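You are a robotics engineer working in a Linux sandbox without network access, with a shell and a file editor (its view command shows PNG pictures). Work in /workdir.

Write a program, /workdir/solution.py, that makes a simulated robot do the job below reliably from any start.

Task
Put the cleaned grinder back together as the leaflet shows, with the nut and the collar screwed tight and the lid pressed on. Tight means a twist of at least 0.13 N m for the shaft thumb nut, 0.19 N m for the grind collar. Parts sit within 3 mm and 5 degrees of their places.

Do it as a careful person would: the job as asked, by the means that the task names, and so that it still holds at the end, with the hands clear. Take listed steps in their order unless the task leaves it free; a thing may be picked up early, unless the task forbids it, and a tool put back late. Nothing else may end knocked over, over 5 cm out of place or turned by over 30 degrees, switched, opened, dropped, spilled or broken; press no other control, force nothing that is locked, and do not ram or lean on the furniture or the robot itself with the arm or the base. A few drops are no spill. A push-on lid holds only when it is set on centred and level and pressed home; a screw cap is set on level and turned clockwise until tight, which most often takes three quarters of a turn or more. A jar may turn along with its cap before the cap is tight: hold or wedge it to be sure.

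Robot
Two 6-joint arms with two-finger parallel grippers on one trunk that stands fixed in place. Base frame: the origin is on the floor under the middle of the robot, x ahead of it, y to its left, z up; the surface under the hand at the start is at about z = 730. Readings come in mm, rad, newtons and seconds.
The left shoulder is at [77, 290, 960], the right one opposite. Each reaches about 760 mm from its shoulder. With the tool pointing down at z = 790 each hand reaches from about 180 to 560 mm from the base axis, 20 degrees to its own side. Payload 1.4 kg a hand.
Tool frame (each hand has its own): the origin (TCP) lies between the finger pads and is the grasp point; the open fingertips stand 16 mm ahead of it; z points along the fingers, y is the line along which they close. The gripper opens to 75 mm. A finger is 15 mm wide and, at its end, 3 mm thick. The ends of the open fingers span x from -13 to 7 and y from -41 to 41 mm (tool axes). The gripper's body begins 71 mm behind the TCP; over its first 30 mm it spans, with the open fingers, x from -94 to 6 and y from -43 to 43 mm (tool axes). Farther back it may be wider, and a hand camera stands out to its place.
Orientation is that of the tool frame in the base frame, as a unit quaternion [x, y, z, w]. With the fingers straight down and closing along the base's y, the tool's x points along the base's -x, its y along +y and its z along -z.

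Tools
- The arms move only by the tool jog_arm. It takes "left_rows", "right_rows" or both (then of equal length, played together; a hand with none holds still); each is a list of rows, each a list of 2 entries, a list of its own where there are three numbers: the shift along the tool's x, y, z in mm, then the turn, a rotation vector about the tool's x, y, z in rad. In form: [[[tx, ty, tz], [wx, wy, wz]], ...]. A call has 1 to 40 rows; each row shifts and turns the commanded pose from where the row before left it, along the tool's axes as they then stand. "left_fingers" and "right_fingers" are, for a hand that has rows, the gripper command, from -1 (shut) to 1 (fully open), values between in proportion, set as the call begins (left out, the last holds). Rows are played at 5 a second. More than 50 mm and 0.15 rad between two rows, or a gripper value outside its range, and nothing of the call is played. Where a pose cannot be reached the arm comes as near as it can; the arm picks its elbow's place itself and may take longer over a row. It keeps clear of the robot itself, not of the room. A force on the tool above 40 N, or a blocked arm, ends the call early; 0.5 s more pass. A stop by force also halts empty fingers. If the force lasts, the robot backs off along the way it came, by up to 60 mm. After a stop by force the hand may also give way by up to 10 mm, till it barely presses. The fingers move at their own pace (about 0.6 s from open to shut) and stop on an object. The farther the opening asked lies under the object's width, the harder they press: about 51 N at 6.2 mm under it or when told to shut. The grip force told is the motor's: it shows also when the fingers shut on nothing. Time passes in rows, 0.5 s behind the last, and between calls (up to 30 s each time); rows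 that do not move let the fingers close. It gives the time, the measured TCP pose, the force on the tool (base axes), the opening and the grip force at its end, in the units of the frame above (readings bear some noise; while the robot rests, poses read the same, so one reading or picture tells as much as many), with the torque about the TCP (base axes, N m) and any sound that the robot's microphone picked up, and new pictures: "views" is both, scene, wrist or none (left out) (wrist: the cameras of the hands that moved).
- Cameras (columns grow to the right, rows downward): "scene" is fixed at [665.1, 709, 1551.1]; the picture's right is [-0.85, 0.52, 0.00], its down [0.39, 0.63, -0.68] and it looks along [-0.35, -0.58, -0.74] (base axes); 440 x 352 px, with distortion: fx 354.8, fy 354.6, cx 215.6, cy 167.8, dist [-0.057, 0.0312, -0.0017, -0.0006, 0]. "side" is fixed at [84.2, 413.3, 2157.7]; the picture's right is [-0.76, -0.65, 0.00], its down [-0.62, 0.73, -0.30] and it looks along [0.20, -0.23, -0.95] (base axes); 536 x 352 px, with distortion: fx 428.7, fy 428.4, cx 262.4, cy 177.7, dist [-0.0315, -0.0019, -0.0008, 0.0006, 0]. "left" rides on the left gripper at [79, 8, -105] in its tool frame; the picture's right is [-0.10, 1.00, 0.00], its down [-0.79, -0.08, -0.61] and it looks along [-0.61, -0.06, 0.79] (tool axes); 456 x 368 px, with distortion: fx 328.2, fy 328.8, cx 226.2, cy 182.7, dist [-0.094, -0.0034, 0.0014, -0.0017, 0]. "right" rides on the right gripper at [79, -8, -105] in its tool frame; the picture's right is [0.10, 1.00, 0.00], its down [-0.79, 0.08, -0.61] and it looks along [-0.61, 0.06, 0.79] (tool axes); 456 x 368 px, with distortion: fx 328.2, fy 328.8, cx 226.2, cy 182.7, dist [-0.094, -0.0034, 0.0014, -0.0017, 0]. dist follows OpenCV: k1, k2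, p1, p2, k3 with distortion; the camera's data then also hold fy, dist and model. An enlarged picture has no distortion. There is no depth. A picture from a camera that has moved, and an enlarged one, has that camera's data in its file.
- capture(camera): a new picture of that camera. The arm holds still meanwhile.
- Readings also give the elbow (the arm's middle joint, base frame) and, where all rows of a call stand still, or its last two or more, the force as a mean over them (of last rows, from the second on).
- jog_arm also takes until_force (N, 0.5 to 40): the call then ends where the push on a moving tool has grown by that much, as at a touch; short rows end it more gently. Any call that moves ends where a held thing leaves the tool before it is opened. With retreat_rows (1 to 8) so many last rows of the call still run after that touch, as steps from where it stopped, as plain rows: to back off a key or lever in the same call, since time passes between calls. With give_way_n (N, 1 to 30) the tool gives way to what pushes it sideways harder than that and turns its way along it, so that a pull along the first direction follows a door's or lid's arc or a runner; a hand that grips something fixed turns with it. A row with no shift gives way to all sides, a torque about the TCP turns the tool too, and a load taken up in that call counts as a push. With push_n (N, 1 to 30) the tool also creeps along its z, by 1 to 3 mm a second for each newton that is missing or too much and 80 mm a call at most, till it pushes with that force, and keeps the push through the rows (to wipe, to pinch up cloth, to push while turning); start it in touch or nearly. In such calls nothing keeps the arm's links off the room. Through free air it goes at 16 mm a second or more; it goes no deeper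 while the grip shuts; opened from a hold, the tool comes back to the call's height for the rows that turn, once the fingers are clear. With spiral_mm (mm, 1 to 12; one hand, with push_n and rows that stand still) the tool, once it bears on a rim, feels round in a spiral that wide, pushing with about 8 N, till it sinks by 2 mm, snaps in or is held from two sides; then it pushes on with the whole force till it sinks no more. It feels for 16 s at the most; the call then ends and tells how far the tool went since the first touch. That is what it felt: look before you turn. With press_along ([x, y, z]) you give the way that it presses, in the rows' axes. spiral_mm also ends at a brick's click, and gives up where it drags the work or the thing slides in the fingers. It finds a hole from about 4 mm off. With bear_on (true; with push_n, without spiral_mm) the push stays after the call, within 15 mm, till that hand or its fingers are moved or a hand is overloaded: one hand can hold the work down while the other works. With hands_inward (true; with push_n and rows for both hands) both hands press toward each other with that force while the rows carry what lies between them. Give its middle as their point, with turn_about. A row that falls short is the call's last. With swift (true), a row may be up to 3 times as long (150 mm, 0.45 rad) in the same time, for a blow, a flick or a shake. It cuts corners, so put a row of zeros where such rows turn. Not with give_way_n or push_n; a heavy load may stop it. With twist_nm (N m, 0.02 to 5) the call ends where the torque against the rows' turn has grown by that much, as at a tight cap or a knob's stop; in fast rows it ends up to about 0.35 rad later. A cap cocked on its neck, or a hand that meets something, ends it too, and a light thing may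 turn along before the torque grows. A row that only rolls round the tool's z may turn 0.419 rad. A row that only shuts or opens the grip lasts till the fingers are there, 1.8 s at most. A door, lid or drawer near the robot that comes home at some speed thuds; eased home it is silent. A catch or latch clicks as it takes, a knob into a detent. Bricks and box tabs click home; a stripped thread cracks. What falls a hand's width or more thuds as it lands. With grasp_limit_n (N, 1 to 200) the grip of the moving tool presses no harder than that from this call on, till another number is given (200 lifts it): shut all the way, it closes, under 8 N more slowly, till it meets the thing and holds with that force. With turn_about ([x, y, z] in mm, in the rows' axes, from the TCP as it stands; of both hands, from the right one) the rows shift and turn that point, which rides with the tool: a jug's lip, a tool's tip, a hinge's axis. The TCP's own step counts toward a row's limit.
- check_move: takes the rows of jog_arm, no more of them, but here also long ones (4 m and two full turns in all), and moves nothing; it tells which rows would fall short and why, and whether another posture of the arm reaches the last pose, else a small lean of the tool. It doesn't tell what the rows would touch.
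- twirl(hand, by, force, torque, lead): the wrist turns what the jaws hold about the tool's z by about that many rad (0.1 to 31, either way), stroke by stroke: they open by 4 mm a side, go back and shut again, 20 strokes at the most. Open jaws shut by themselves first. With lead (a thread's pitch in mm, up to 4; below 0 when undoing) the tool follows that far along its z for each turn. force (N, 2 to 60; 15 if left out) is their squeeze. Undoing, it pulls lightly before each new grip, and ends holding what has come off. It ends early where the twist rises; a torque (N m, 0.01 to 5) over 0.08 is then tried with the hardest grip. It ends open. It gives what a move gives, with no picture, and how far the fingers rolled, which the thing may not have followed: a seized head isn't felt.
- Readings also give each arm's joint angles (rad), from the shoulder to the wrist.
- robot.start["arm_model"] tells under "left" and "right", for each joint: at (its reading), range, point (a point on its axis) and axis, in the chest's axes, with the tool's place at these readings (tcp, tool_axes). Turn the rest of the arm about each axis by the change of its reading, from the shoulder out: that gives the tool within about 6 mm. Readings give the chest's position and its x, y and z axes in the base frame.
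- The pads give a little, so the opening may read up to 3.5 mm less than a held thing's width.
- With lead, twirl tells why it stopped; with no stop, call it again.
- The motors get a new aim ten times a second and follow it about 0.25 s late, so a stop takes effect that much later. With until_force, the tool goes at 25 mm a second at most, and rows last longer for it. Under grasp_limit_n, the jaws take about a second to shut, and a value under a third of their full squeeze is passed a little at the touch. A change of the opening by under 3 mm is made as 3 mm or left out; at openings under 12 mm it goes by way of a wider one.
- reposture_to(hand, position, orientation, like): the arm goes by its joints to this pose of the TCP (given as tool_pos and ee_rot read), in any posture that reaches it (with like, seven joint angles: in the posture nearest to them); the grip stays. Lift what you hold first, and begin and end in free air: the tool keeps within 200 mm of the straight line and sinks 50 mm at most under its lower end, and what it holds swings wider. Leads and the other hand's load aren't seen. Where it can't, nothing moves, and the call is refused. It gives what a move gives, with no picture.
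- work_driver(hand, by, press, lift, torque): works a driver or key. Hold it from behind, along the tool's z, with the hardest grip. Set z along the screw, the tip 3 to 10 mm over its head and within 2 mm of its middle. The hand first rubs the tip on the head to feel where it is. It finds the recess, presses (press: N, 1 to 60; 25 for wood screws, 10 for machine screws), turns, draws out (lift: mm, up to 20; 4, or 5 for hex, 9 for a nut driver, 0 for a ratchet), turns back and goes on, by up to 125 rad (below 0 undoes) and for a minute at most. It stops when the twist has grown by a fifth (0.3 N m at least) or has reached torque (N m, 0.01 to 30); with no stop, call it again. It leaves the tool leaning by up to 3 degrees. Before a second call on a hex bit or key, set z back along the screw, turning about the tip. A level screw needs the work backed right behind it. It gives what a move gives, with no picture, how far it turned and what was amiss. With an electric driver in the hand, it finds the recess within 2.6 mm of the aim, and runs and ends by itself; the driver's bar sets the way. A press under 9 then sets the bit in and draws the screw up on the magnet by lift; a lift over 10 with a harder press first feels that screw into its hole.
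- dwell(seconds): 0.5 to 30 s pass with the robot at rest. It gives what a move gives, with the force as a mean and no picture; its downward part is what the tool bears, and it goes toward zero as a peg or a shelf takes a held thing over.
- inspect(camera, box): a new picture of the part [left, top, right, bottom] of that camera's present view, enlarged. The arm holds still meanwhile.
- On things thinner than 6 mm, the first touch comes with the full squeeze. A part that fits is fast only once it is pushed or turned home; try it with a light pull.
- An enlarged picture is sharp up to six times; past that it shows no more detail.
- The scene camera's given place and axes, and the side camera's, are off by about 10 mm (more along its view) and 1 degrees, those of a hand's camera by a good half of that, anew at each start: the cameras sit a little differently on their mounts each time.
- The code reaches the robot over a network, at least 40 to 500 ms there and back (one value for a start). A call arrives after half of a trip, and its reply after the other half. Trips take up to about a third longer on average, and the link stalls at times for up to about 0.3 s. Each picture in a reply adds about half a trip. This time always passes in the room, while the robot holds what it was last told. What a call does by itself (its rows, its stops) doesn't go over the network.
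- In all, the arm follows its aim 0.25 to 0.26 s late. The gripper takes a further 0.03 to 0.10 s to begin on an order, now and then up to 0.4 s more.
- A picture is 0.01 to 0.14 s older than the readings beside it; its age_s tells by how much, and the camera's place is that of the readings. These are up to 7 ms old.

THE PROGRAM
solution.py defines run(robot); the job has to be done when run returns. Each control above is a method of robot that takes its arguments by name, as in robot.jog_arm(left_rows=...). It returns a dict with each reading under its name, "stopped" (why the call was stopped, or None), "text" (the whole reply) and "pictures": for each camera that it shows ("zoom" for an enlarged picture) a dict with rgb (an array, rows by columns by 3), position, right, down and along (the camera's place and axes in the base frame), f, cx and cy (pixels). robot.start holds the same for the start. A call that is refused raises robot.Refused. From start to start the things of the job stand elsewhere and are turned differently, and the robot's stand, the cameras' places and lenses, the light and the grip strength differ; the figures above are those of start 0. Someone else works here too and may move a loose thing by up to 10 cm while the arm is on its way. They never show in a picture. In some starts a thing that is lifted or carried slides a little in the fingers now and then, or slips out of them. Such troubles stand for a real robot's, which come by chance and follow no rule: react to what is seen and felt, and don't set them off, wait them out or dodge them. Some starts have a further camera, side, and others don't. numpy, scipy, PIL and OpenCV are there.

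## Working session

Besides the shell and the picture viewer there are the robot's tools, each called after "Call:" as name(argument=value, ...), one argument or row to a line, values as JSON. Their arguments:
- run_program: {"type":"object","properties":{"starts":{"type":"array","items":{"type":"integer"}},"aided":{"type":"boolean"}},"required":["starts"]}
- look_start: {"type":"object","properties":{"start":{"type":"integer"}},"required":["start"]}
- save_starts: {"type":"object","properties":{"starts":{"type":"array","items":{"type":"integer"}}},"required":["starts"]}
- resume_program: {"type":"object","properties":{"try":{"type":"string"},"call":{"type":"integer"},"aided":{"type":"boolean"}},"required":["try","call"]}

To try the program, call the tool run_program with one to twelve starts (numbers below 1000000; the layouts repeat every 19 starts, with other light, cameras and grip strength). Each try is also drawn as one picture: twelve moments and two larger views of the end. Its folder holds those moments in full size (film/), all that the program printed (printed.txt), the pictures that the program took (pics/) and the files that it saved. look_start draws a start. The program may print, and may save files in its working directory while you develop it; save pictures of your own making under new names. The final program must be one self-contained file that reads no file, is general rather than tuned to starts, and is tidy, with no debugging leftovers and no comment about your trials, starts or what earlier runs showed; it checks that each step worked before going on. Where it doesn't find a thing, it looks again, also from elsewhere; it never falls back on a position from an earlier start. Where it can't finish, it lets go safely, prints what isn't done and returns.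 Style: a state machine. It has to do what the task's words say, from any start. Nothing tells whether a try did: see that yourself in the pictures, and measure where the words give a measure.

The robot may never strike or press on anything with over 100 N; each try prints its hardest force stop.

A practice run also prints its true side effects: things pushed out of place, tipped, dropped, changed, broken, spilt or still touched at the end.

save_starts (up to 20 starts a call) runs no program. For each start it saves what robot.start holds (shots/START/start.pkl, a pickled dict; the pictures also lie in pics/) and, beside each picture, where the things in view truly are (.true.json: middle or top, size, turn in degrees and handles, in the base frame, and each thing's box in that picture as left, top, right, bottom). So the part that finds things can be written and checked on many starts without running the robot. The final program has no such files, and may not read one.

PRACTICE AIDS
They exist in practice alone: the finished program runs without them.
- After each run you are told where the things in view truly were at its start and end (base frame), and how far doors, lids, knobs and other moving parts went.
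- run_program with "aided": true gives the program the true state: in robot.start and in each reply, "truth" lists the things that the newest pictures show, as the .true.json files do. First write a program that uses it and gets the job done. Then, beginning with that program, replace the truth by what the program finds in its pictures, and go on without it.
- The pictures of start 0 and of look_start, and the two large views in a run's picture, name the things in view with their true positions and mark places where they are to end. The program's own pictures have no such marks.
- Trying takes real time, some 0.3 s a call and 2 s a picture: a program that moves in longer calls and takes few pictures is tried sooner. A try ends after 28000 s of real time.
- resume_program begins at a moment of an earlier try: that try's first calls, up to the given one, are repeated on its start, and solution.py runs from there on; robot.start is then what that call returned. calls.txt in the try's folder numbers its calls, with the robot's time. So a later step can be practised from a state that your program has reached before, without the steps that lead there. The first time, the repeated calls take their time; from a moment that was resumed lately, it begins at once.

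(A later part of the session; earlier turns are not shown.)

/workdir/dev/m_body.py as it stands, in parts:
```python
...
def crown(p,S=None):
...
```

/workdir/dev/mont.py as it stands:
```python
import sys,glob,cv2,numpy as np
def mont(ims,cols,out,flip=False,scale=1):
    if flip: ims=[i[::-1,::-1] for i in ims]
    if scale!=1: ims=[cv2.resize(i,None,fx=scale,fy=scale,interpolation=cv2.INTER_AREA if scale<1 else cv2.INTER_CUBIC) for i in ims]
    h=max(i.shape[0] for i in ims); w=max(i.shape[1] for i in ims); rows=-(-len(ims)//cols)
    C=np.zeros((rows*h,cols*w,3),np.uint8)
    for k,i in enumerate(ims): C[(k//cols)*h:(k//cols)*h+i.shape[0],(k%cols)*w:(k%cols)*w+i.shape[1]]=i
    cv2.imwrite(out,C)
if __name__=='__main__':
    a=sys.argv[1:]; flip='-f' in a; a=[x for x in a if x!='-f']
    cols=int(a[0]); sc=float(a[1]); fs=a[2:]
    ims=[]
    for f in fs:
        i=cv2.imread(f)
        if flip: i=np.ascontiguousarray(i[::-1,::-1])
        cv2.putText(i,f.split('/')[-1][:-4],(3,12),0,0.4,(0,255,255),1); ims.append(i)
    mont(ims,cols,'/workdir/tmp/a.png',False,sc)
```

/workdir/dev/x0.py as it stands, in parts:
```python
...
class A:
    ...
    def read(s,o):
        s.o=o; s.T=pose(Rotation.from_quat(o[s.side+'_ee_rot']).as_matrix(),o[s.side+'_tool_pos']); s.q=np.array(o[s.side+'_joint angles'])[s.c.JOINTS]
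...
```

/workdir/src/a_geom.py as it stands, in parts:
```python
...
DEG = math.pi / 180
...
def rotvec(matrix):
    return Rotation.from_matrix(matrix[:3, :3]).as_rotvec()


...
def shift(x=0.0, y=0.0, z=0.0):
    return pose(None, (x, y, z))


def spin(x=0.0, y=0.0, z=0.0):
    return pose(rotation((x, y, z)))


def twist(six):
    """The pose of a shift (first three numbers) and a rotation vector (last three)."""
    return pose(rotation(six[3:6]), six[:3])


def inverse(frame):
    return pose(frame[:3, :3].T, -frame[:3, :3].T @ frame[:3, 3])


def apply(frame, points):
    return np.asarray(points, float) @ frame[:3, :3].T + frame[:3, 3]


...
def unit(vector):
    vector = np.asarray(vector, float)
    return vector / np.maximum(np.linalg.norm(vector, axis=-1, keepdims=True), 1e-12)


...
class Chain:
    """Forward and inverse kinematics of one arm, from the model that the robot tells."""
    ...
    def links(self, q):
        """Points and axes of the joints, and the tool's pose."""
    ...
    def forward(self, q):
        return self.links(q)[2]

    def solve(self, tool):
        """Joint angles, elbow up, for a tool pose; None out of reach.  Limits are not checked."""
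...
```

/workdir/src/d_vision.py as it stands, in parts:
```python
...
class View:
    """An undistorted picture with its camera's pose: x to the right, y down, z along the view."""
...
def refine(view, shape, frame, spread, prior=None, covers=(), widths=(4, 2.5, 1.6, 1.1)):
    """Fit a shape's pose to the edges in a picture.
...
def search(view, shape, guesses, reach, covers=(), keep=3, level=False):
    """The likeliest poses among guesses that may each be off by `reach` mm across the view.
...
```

```bash
cd /workdir && cat > dev/m_cal.py <<'EOF'
__name__='x'
exec(open('/workdir/dev/m_body.py').read())
par,fr=pickle.load(open('/workdir/tmp/body4.pkl','rb')); S=crown(par)
B=shift(377,-5,827)@spin(z=math.pi)@shift(-38.7,0,-87)
out={}
for run in sorted(glob.glob('/workdir/runs/010*')):
    log=pickle.load(open(run+'/log.pkl','rb')); res=[]
    for e in log:
        v=View(e['pic'])
        g=search(v,S,[shift(*(unit(B[:3,3]+(0,0,120)-v.eye)*d))@B for d in (-24,-12,0,12,24)],45)
        f=max([refine(v,S,x,[30,30,30,.1,.1,.1],widths=(8,5,3,2,1.4,1.1)) for x in g],key=lambda f:f.score)
        f=refine(v,S,f.frame,[30,30,30,.1,.1,.1])
        res.append(dict(side=e['side'],tag=e['tag'],q=e['q'],qc=e['qc'],T=e['T'],cmd=e['cmd'],told=v.told,F=f.frame,score=f.score,info=f.info))
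    out[run]=res; print(np.array([r['score'] for r in res]))
pickle.dump(out,open('/workdir/tmp/cal.pkl','wb'))
EOF
time python3 dev/m_cal.py
cat > dev/m_cal2.py <<'EOF'
exec(open('/workdir/dev/meas.py').read())
out=pickle.load(open('/workdir/tmp/cal.pkl','rb'))
d=pickle.load(open('/workdir/shots/0/start.pkl','rb'))
B=shift(377,-5,827)@spin(z=math.pi)@shift(-38.7,0,-87)
CH={s:Chain(d['arm_model'][s],np.array([0,0,960.])) for s in ('left','right')}
def grav(c,q):
    P,A,T=c.links(q); ms=[(1.47,0.5*(P[1]+P[2]),1),(0.98,0.55*P[2]+0.45*P[3],2),(0.47,0.5*(P[3]+apply(T,c.wrist)),3),(0.4,apply(T,c.wrist),4),(0.7,apply(T,(-44,0,-100)),5)]
    return np.array([sum(m*np.cross(x-P[j],(0,0,-9.81e-3))@A[j] for m,x,k in ms if k>=j) for j in range(6)])
for run,res in out.items():
  for side in ('left','right'):
    c=CH[side]; R=[r for r in res if r['side']==side and r['tag']=='cal' and r['score']>0.7]
    mount=inverse(R[0]['T'])@R[0]['told']
    G=np.array([grav(c,r['q']) for r in R]); Q=[c.solve(r['T']) for r in R]
    sg=np.array([np.sign(r['qc']-r['q']) for r in R])
    def model(x,i):
        q=Q[i]+x[:6]+x[6:12]*G[i]+x[25:31]*sg[i]
        return twist(x[19:25])@c.forward(q)@twist(x[12:18])@mount
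    def resid(x,sd):
        o=[]
        for i,r in enumerate(R):
            M=inverse(r['told'])@r['F']; M=M@shift(z=140); M[:3,3]*=1+x[18]
            e=inverse(B@shift(z=140))@model(x,i)@M
            o.append(np.r_[e[:3,3]/1.5,rotvec(e)/0.006])
        return np.r_[np.ravel(o),x/sd]
    for name,sd in [('off+cam',[.05]*6+[1e-6]*6+[6]*3+[.01]*3+[1e-6]+[1e-4]*3+[1e-6]*3+[1e-6]*6),('+grav',[.05]*6+[1e-6,.01,.01,.03,.03,1e-6]+[6]*3+[.01]*3+[1e-6]+[1e-4]*3+[1e-6]*3+[1e-6]*6),
       ('+scale+bl',[.05]*6+[1e-6,.01,.01,.03,.03,1e-6]+[6]*3+[.01]*3+[.02]+[1]*3+[1e-3]*3+[1e-2]*6),('all',[.05]*6+[1e-6,.01,.01,.03,.03,1e-6]+[6]*3+[.04]*3+[.02]+[5]*3+[2e-2]*3+[1e-2]*6)]:
        sd=np.array(sd); s=optimize.least_squares(lambda y:resid(y*sd,sd),np.zeros(31),method='lm'); x=s.x*sd; e=s.fun[:-31].reshape(-1,6)
        print(run[-7:],side,len(R),name,'rms',e.std(0)*[1.5,1.5,1.5,.006/DEG,.006/DEG,.006/DEG])
        if name[:2] in ('+s','al'): print('    off',x[:6]/DEG,'k',x[6:12]*1000,'cam',x[12:15],x[15:18]/DEG,'scale%',round(x[18]*100,2),'base',x[19:22],x[22:25]/DEG,'bl',x[25:]*1000)
  print('G',G.mean(0),G.std(0))
  for mode in ('plain','uni','dither'):
    R=[r for r in res if r['tag']==mode]
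    rd=np.array([r['T'][:3,3]-r['cmd'][:3,3] for r in R]); tr=np.array([(B@inverse(r['F'])@r['T'])[:3,3]-r['cmd'][:3,3] for r in R])
    print(mode,'read-cmd',rd.std(0),'true-cmd',tr.std(0),'true-read',(tr-rd).std(0),'q',(np.array([r['q']-r['qc'] for r in R])*1000).mean(0),(np.array([r['q']-r['qc'] for r in R])*1000).std(0))
EOF
python3 dev/m_cal2.py
```

```text
[0.82 0.78 0.78 0.76 0.85 0.77 0.81 0.72 0.77 0.77 0.81 0.78 0.78 0.76 0.76 0.82 0.74 0.74 0.76 0.85 0.74 0.75 0.78 0.75 0.75 0.75 0.78 0.78 0.78 0.78 0.78 0.78 0.78 0.78 0.78 0.78 0.78 0.78 0.78
 0.78 0.78 0.78 0.79 0.78 0.78 0.78 0.78 0.78 0.78 0.77 0.78 0.78 0.78 0.77 0.77 0.78 0.79 0.71 0.79 0.72 0.76 0.75 0.78 0.7  0.81 0.72 0.73 0.78 0.79 0.75 0.75 0.79 0.8  0.75 0.73 0.81 0.74 0.76
 0.79 0.79 0.71 0.74]
[0.81 0.75 0.76 0.76 0.84 0.77 0.8  0.65 0.76 0.75 0.78 0.75 0.76 0.74 0.76 0.8  0.75 0.71 0.74 0.83 0.71 0.75 0.75 0.72 0.74 0.73 0.74 0.74 0.74 0.74 0.75 0.74 0.73 0.74 0.74 0.75 0.74 0.75 0.74
 0.74 0.74 0.74 0.74 0.75 0.74 0.73 0.74 0.74 0.75 0.74 0.75 0.75 0.75 0.74 0.74 0.75 0.85 0.79 0.83 0.79 0.82 0.81 0.81 0.75 0.84 0.77 0.81 0.83 0.85 0.8  0.8  0.83 0.84 0.81 0.81 0.85 0.81 0.83
 0.85 0.84 0.78 0.79]
start11 left 26 off+cam rms [1.69 1.77 1.5  0.33 0.27 0.23]
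start11 left 26 +grav rms [1.13 1.48 1.01 0.28 0.28 0.2 ]
start11 left 26 +scale+bl rms [0.87 0.81 0.86 0.25 0.21 0.18]
    off [-1.    1.15 -1.86  2.36 -2.04 -5.29] k [  0.    -0.23   4.27   1.28 -29.18   0.  ] cam [-2.59 -0.47 -4.51] [ 0.31 -0.22  0.21] scale% -0.19 base [2.67 1.04 0.18] [-0.02  0.08 -0.04] bl [-1.85  0.13 -0.04  0.3   1.26 -0.92]
start11 left 26 all rms [0.46 0.37 0.39 0.15 0.1  0.15]
    off [-2.62  0.79 -0.5   2.2  -2.37 -3.02] k [0.   0.44 2.39 3.88 0.52 0.  ] cam [-3.05  0.23 -3.75] [ 0.21 -0.21  1.91] scale% -0.66 base [10.94  4.68 -1.93] [-0.08 -0.76 -2.25] bl [-1.83 -0.22  0.19  0.48  0.74 -0.49]
start11 right 26 off+cam rms [1.15 1.77 2.09 0.23 0.17 0.17]
start11 right 26 +grav rms [0.81 1.59 0.94 0.29 0.19 0.17]
start11 right 26 +scale+bl rms [0.58 0.79 0.72 0.22 0.11 0.13]
    off [-0.6   1.08 -1.94  2.4   0.19 -1.07] k [ 0.   -0.5   4.24 -0.07 -7.39  0.  ] cam [-2.08  0.55 -1.1 ] [-0.   -0.25 -0.05] scale% 0.69 base [2.36 0.11 0.18] [-0.03  0.11  0.04] bl [-2.33 -0.18 -0.09 -0.52 -0.42 -0.57]
start11 right 26 all rms [0.41 0.56 0.38 0.13 0.1  0.12]
    off [-1.47  0.13 -0.21  2.24  0.02 -0.34] k [0.   0.25 1.61 3.23 2.12 0.  ] cam [-2.31  0.87 -0.69] [ 0.09 -0.27 -0.31] scale% -0.01 base [ 6.55 -3.28 -1.6 ] [-0.13 -0.18  1.35] bl [-2.12 -0.1  -0.07 -0.04 -0.41 -0.17]
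G [ 0.    6.14  5.41  0.49  0.05 -0.  ] [0.   2.5  0.25 0.25 0.15 0.  ]
plain read-cmd [0.8  0.87 1.42] true-cmd [0.98 0.95 1.52] true-read [0.27 0.24 0.15] q [ -2.64  17.   -28.94  15.45   1.18  -5.04] [1.12 4.25 5.36 6.01 0.1  1.14]
uni read-cmd [0.33 0.48 0.42] true-cmd [0.3  0.5  0.41] true-read [0.11 0.14 0.1 ] q [ -5.67  22.24 -23.    13.96  -7.46  -6.17] [0.98 2.69 4.03 3.86 1.68 2.14]
dither read-cmd [0.6  0.49 1.63] true-cmd [0.75 0.5  1.69] true-read [0.25 0.34 0.11] q [ -1.36   9.98 -10.22   5.44  -1.63  -1.45] [ 1.18  3.66 10.58  5.7   1.97  1.9 ]
start18 left 25 off+cam rms [1.29 1.51 1.02 0.26 0.21 0.22]
start18 left 25 +grav rms [0.85 1.33 0.99 0.23 0.23 0.2 ]
start18 left 25 +scale+bl rms [0.68 0.89 0.86 0.22 0.17 0.14]
    off [-0.73  0.59 -1.21  1.56 -0.85 -1.03] k [  0.     0.38   3.43   1.39 -19.37   0.  ] cam [-10.56  -1.32  11.84] [0.04 0.47 0.05] scale% 0.01 base [ 1.88  0.64 -0.18] [-0.01  0.05 -0.03] bl [-2.05 -0.46  0.02 -0.49  0.44  0.25]
start18 left 25 all rms [0.46 0.65 0.48 0.14 0.11 0.12]
    off [-2.02  0.22 -0.4   1.62 -1.09 -0.26] k [0.   0.92 2.47 2.94 0.27 0.  ] cam [-11.08  -1.54  11.64] [-0.04  0.5   0.34] scale% -0.42 base [ 8.51  3.17 -3.59] [-0.06 -0.6  -1.79] bl [-2.26 -0.43 -0.07 -0.36 -0.31  0.36]
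start18 right 26 off+cam rms [0.87 0.9  2.61 0.21 0.15 0.15]
start18 right 26 +grav rms [0.76 0.98 1.06 0.15 0.25 0.15]
start18 right 26 +scale+bl rms [0.35 0.61 0.6  0.09 0.16 0.14]
    off [-0.02 -1.3   0.88 -1.95 -0.43  3.53] k [ 0.    1.77  0.26  6.5  11.87  0.  ] cam [-0.11 -1.46 -1.27] [0.11 0.51 0.15] scale% -1.3 base [-1.45 -0.68 -0.1 ] [ 0.   -0.11 -0.03] bl [-0.84 -0.13 -0.41 -0.62 -0.01  0.74]
start18 right 26 all rms [0.31 0.57 0.26 0.09 0.1  0.12]
    off [-0.23 -0.18  0.27 -2.04 -0.57  2.22] k [ 0.    0.98  0.58  4.9  13.48  0.  ] cam [ 0.23 -0.67 -1.44] [0.02 0.62 1.49] scale% -0.65 base [ 1.18 -3.47  0.4 ] [-0.04 -0.5   0.1 ] bl [-0.92  0.01 -0.02 -0.48  0.08  0.61]
G [ 0.    6.15  5.4   0.49  0.05 -0.  ] [0.   2.51 0.25 0.26 0.15 0.  ]
plain read-cmd [0.88 0.51 2.45] true-cmd [1.07 0.68 2.78] true-read [0.21 0.22 0.34] q [-1.26  6.44 -5.05  3.41 -0.82  1.44] [2.06 6.75 8.12 5.04 0.1  1.48]
uni read-cmd [0.43 0.45 0.84] true-cmd [0.38 0.44 0.87] true-read [0.11 0.1  0.13] q [ -3.09  14.47 -10.62   8.07  -4.86  -2.29] [1.51 3.51 6.27 3.46 1.35 1.79]
dither read-cmd [0.32 0.37 1.37] true-cmd [0.45 0.56 1.49] true-read [0.21 0.32 0.16] q [-0.58  4.69 -0.12  0.03 -0.93  2.03] [0.76 4.68 9.78 6.24 1.81 1.96]
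real	2m27.151s
user	2m27.:00s
sys	0m2.027s
```

```bash
cd /workdir; ls; ls src dev runs tmp | head -100; wc -l src/* dev/*
```

```text
dev
pics
runs
shots
solution.py
src
start0
tmp
truth_all.txt
dev:
base0.py
kin0.py
m_body.py
m_body2.py
m_body3.py
m_body4.py
m_cal.py
m_cal2.py
meas.py
mont.py
showlog.py
t.py
wrap0.py
x0.py

runs:
002_start2
003_start0
004_start0
005_start11
006_start11
007_start7
008_start7
009_start4
010_start11
010_start18

src:
a_geom.py
b_shape.py
d_vision.py

tmp:
a.png
b.png
body1.pkl
body2.pkl
body3.pkl
body4.pkl
cal.pkl
m_left.png
m_right.png
m_scene.png
m_side.png
  166 src/a_geom.py
  160 src/b_shape.py
  196 src/d_vision.py
   46 dev/base0.py
   19 dev/kin0.py
   41 dev/m_body.py
   19 dev/m_body2.py
   18 dev/m_body3.py
    9 dev/m_body4.py
   15 dev/m_cal.py
   34 dev/m_cal2.py
   55 dev/meas.py
   17 dev/mont.py
   10 dev/showlog.py
   18 dev/t.py
    4 dev/wrap0.py
   44 dev/x0.py
  871 total
```

```bash
cd /workdir; cat src/a_geom.py src/b_shape.py
```

```text
"""Put the cleaned coffee grinder back together as its leaflet shows.

Lengths are in mm and angles in rad.  Poses are 4 x 4 matrices in the base frame.
"""
import math

import cv2
import numpy as np
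from scipy import ndimage, optimize
from scipy.spatial.transform import Rotation

UP = np.array([0.0, 0.0, 1.0])
DEG = math.pi / 180


# ---------------------------------------------------------------- geometry

def rotation(vector):
    return cv2.Rodrigues(np.array(vector, float))[0]


def rotvec(matrix):
    return Rotation.from_matrix(matrix[:3, :3]).as_rotvec()


def pose(turn=None, place=(0, 0, 0)):
    result = np.eye(4)
    if turn is not None:
        result[:3, :3] = turn
    result[:3, 3] = place
    return result


def shift(x=0.0, y=0.0, z=0.0):
    return pose(None, (x, y, z))


def spin(x=0.0, y=0.0, z=0.0):
    return pose(rotation((x, y, z)))


def twist(six):
    """The pose of a shift (first three numbers) and a rotation vector (last three)."""
    return pose(rotation(six[3:6]), six[:3])


def inverse(frame):
    return pose(frame[:3, :3].T, -frame[:3, :3].T @ frame[:3, 3])


def apply(frame, points):
    return np.asarray(points, float) @ frame[:3, :3].T + frame[:3, 3]


def norm(vector):
    return float(np.linalg.norm(vector))


def unit(vector):
    vector = np.asarray(vector, float)
    return vector / np.maximum(np.linalg.norm(vector, axis=-1, keepdims=True), 1e-12)


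def wrap(angle, period=2 * math.pi):
    return (angle + period / 2) % period - period / 2


def angle_between(a, b):
    return math.atan2(norm(np.cross(a, b)), float(np.dot(a, b)))


def swing(a, b):
    """The least rotation that takes direction a to direction b."""
    axis = np.cross(a, b)
    if norm(axis) < 1e-9:
        axis = np.cross(a, np.roll(a, 1) + (0.1, 0.2, 0.3))
    return rotation(unit(axis) * angle_between(a, b))


def heading(vector):
    return math.atan2(vector[1], vector[0])


def between(a, b, share):
    return pose(a[:3, :3] @ rotation(share * rotvec(a[:3, :3].T @ b[:3, :3])),
                a[:3, 3] + share * (b[:3, 3] - a[:3, 3]))


def gap_between(a, b):
    """Distance and angle from one pose to another."""
    return norm(a[:3, 3] - b[:3, 3]), norm(rotvec(a[:3, :3].T @ b[:3, :3]))


def hand_down(place, yaw=0.0, pitch=0.0):
    """Tool pose with the fingers down, the camera looking toward yaw, the tips leaning that way by pitch."""
    return shift(*place) @ spin(z=yaw) @ spin(y=math.pi - pitch)


# ---------------------------------------------------------------- arm kinematics

class Chain:
    """Forward and inverse kinematics of one arm, from the model that the robot tells."""

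    JOINTS = [0, 1, 3, 4, 5, 6]
    REST = np.array([0, 0, math.pi / 2, 0, math.pi / 2, 0])

    def __init__(self, model, chest):
        points = np.array(model["point"], float)[self.JOINTS] + chest
        axes = unit(np.array(model["axis"], float)[self.JOINTS])
        tool = pose(np.array(model["tool_axes"]).T, np.array(model["tcp"]) + chest)
        self.points, self.axes, self.tool = points, axes, tool
        points, axes, tool = self.links(2 * self.REST - np.array(model["at"])[self.JOINTS])
        self.points, self.axes = points, np.round(axes)
        self.points[:, 1] = points[0, 1]
        self.tool = pose(np.round(tool[:3, :3]), (tool[0, 3], points[0, 1], tool[2, 3]))
        self.limits = np.array(model["range"])[self.JOINTS]
        self.base = self.points[0]
        wrist = np.array([points[4, 0], self.base[1], points[5, 2]])
        self.wrist = apply(inverse(self.tool), wrist)
        self.upper = norm(self.points[2] - self.points[1])
        fore = self.points[3] - self.points[2]
        self.fore, self.crook = norm(fore), math.atan2(fore[2], fore[0])
        self.stub = wrist[0] - self.points[3, 0]

    def links(self, q):
        """Points and axes of the joints, and the tool's pose."""
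        frame = np.eye(4)
        points, axes = np.zeros((6, 3)), np.zeros((6, 3))
        for i in range(6):
            points[i], axes[i] = apply(frame, self.points[i]), frame[:3, :3] @ self.axes[i]
            turn = rotation(self.axes[i] * (q[i] - self.REST[i]))
            frame = frame @ pose(turn, self.points[i] - turn @ self.points[i])
        return points, axes, frame @ self.tool

    def forward(self, q):
        return self.links(q)[2]

    def solve(self, tool):
        """Joint angles, elbow up, for a tool pose; None out of reach.  Limits are not checked."""
        wrist = apply(tool, self.wrist)
        azimuth = heading(wrist - self.base)
        out = np.array([math.cos(azimuth), math.sin(azimuth), 0])
        side = np.array([-out[1], out[0], 0])
        along = tool[:3, 2]
        dip = math.atan2(-along[2], along @ out)
        reach = (wrist - self.base) @ out - (self.points[1, 0] - self.base[0]) - self.stub * math.cos(dip)
        rise = wrist[2] - self.points[1, 2] + self.stub * math.sin(dip)
        cosine = (reach ** 2 + rise ** 2 - self.upper ** 2 - self.fore ** 2) / (2 * self.upper * self.fore)
        if abs(cosine) > 1:
            return None
        bend = math.acos(cosine)
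        shoulder = math.atan2(reach, rise) - math.atan2(self.fore * math.sin(bend),
                                                        self.upper + self.fore * math.cos(bend))
        elbow = bend + self.crook
        knuckle = out * math.sin(dip) + UP * math.cos(dip)
        roll = math.atan2(-tool[:3, 0] @ np.cross(along, knuckle), -tool[:3, 0] @ knuckle)
        return np.array([azimuth * self.axes[0, 2], shoulder, elbow, dip - shoulder - elbow + math.pi / 2,
                         math.pi / 2 + math.asin(np.clip(along @ side, -1, 1)) * self.axes[4, 2],
                         roll * self.axes[5, 0]])

    def slack(self, q):
        """How far the joints stay from their limits and the elbow from being straight."""
        if q is None:
            return -1.0
        return float(min((q - self.limits[:, 0]).min(), (self.limits[:, 1] - q).min(),
                         (q[2] - self.crook - 0.2) / 2))


# ---------------------------------------------------------------- solid models

def polygon_distance(outline, points):
    """Signed distance of plane points from a polygon, below zero inside."""
    a, b = outline, np.roll(outline, -1, axis=0)
    nearest = np.full(points.shape[:-1], np.inf)
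    inside = np.zeros(points.shape[:-1], bool)
    for p, q in zip(a, b):
        along, rel = q - p, points - p
        share = np.clip(rel @ along / max(along @ along, 1e-12), 0, 1)
        nearest = np.minimum(nearest, np.linalg.norm(rel - share[..., None] * along, axis=-1))
        if along[1]:
            inside ^= ((p[1] > points[..., 1]) != (q[1] > points[..., 1])) & \
                      (rel[..., 0] < rel[..., 1] * along[0] / along[1])
    return np.where(inside, -nearest, nearest)


class Section:
    """A polygon's signed distance, as a table."""

    CELL, BORDER = 0.25, 6.0

    def __init__(self, outline):
        self.outline = np.array(outline, float)
        self.low = self.outline.min(axis=0) - self.BORDER
        self.high = self.outline.max(axis=0) + self.BORDER
        self.table = None

    def distance(self, a, b):
        if self.table is None:
            axes = [np.arange(lo, hi + self.CELL, self.CELL) for lo, hi in zip(self.low, self.high)]
            self.table = polygon_distance(self.outline, np.stack(np.meshgrid(*axes, indexing="ij"), -1))
        near_a, near_b = np.clip(a, self.low[0], self.high[0]), np.clip(b, self.low[1], self.high[1])
        rows = ((near_a - self.low[0]) / self.CELL + 0.5).astype(int)
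        columns = ((near_b - self.low[1]) / self.CELL + 0.5).astype(int)
        return self.table[rows, columns] + np.hypot(a - near_a, b - near_b)


class Shape:
    """A rigid thing: solids for hiding and colliding, and edges that show in pictures."""

    def __init__(self, spacing=1.5):
        self.spacing = spacing
        self.solids, self.flanks = [], []
        self.points, self.tangents = np.zeros((0, 3)), np.zeros((0, 3))
        self.low, self.high = np.full(3, np.inf), np.full(3, -np.inf)

    def solid(self, distance, low, high):
        self.solids.append((distance, np.array(low, float), np.array(high, float)))
        self.low, self.high = np.minimum(self.low, low), np.maximum(self.high, high)

    def edge(self, points, tangents):
        self.points = np.vstack([self.points, points])
        self.tangents = np.vstack([self.tangents, unit(tangents)])

    def count(self, length):
        return max(2, round(length / self.spacing))

    def line(self, start, end):
        start, end = np.array(start, float), np.array(end, float)
        n = self.count(norm(end - start))
        self.edge(start + (np.arange(n)[:, None] + 0.5) / n * (end - start), np.tile(end - start, (n, 1)))

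    def circle(self, radius, z, centre=(0, 0), arc=(0, 2 * math.pi)):
        n = self.count(max(radius, 4) * (arc[1] - arc[0]))
        angles = arc[0] + (np.arange(n) + 0.5) / n * (arc[1] - arc[0])
        c, s = np.cos(angles), np.sin(angles)
        self.edge(np.c_[centre[0] + radius * c, centre[1] + radius * s, np.full(n, z)], np.c_[-s, c, 0 * c])

    def lathe(self, profile, rims=(), sides=(), centre=(0, 0), arc=(0, 2 * math.pi)):
        """A turned solid.  Rims are the profile's corners that show, sides the stretches that give an outline."""
        section = Section([(r if r else -20, z) for r, z in profile])
        middle, half = (arc[0] + arc[1]) / 2, (arc[1] - arc[0]) / 2

        def distance(p):
            x, y = p[..., 0] - centre[0], p[..., 1] - centre[1]
            radius = np.hypot(x, y)
            result = section.distance(radius, p[..., 2])
            if half < 3.14:
                beyond = np.abs(wrap(np.arctan2(y, x) - middle)) - half
                result = np.maximum(result, radius * np.sin(np.clip(beyond, -1.5, 1.5)))
            return result

        (_, foot), (wide, top) = np.min(profile, axis=0), np.max(profile, axis=0)
        self.solid(distance, (centre[0] - wide, centre[1] - wide, foot), (centre[0] + wide, centre[1] + wide, top))
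        for i in rims:
            self.circle(*profile[i], centre, arc)
        for i in sides:
            self.flanks.append((np.array(centre, float), profile[i], profile[i + 1], middle, half))

    def prism(self, outline, foot, top, frame=np.eye(4), levels=(), corners=()):
        """An outline drawn up along z; it shows at the given levels and upright at the given corners."""
        section, back = Section(outline), inverse(frame)

        def distance(p):
            p = apply(back, p)
            flat = section.distance(p[..., 0], p[..., 1])
            rise = np.maximum(foot - p[..., 2], p[..., 2] - top)
            return np.where((flat > 0) & (rise > 0), np.hypot(flat, rise), np.maximum(flat, rise))

        ends = apply(frame, [(x, y, z) for x, y in outline for z in (foot, top)])
        self.solid(distance, ends.min(axis=0), ends.max(axis=0))
        for z in levels:
            for a, b in zip(outline, list(outline[1:]) + [outline[0]]):
                self.line(*apply(frame, [(*a, z), (*b, z)]))
        for i in corners:
            self.line(*apply(frame, [(*outline[i], foot), (*outline[i], top)]))

    def box(self, xs, ys, zs, frame=np.eye(4), shown=True):
        outline = [(xs[0], ys[0]), (xs[1], ys[0]), (xs[1], ys[1]), (xs[0], ys[1])]
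        self.prism(outline, *zs, frame, zs if shown else (), range(4) if shown else ())

    def distance(self, points, within=6.0):
        """Signed distance of points from the thing, cut off at `within`."""
        result = np.full(len(points), float(within))
        near = np.nonzero(((points > self.low - within) & (points < self.high + within)).all(axis=1))[0]
        points = points[near]
        for distance, low, high in self.solids if len(near) else ():
            close = ((points > low - within) & (points < high + within)).all(axis=1)
            if close.any():
                result[near[close]] = np.minimum(result[near[close]], distance(points[close]))
        return result

    def edges_from(self, eye):
        """Points and tangents of the edges and of the outline seen from a place."""
        points, tangents = [self.points], [self.tangents]
        for centre, (r0, z0), (r1, z1), middle, half in self.flanks:
            away = eye[:2] - centre
            cosine = (r0 + (r1 - r0) / (z1 - z0) * (eye[2] - z0)) / max(norm(away), 1e-6)
            n = self.count(math.hypot(r1 - r0, z1 - z0))
            for sign in (-1, 1) if abs(cosine) < 0.95 else ():
                angle = heading(away) + sign * math.acos(cosine)
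                if abs(wrap(angle - middle)) <= half:
                    out = np.array([math.cos(angle), math.sin(angle)])
                    start, end = np.append(centre + r0 * out, z0), np.append(centre + r1 * out, z1)
                    points.append(start + (np.arange(n)[:, None] + 0.5) / n * (end - start))
                    tangents.append(np.tile(unit(end - start), (n, 1)))
        return np.vstack(points), np.vstack(tangents)

    def hides(self, points, eye, margin=-0.3):
        """Which points the thing hides from a place; all in its own frame."""
        rays = eye - points
        lengths = np.linalg.norm(rays, axis=1)
        rays = rays / lengths[:, None]
        with np.errstate(divide="ignore", invalid="ignore"):
            a, b = (self.low - max(margin, 0) - points) / rays, (self.high + max(margin, 0) - points) / rays
        enter = np.maximum(np.nanmax(np.minimum(a, b), axis=1), 0.3)
        leave = np.minimum(np.nanmin(np.maximum(a, b), axis=1), lengths)
        hidden = np.zeros(len(points), bool)
        live = np.nonzero(enter < leave)[0]
        travelled = enter[live]
        while len(live):
            room = self.distance(points[live] + travelled[:, None] * rays[live], 8.0) - margin
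            hidden[live[room < 0]] = True
            travelled = travelled + np.maximum(room, 0.7)
            going = (room >= 0) & (travelled < leave[live])
            live, travelled = live[going], travelled[going]
        return hidden
```

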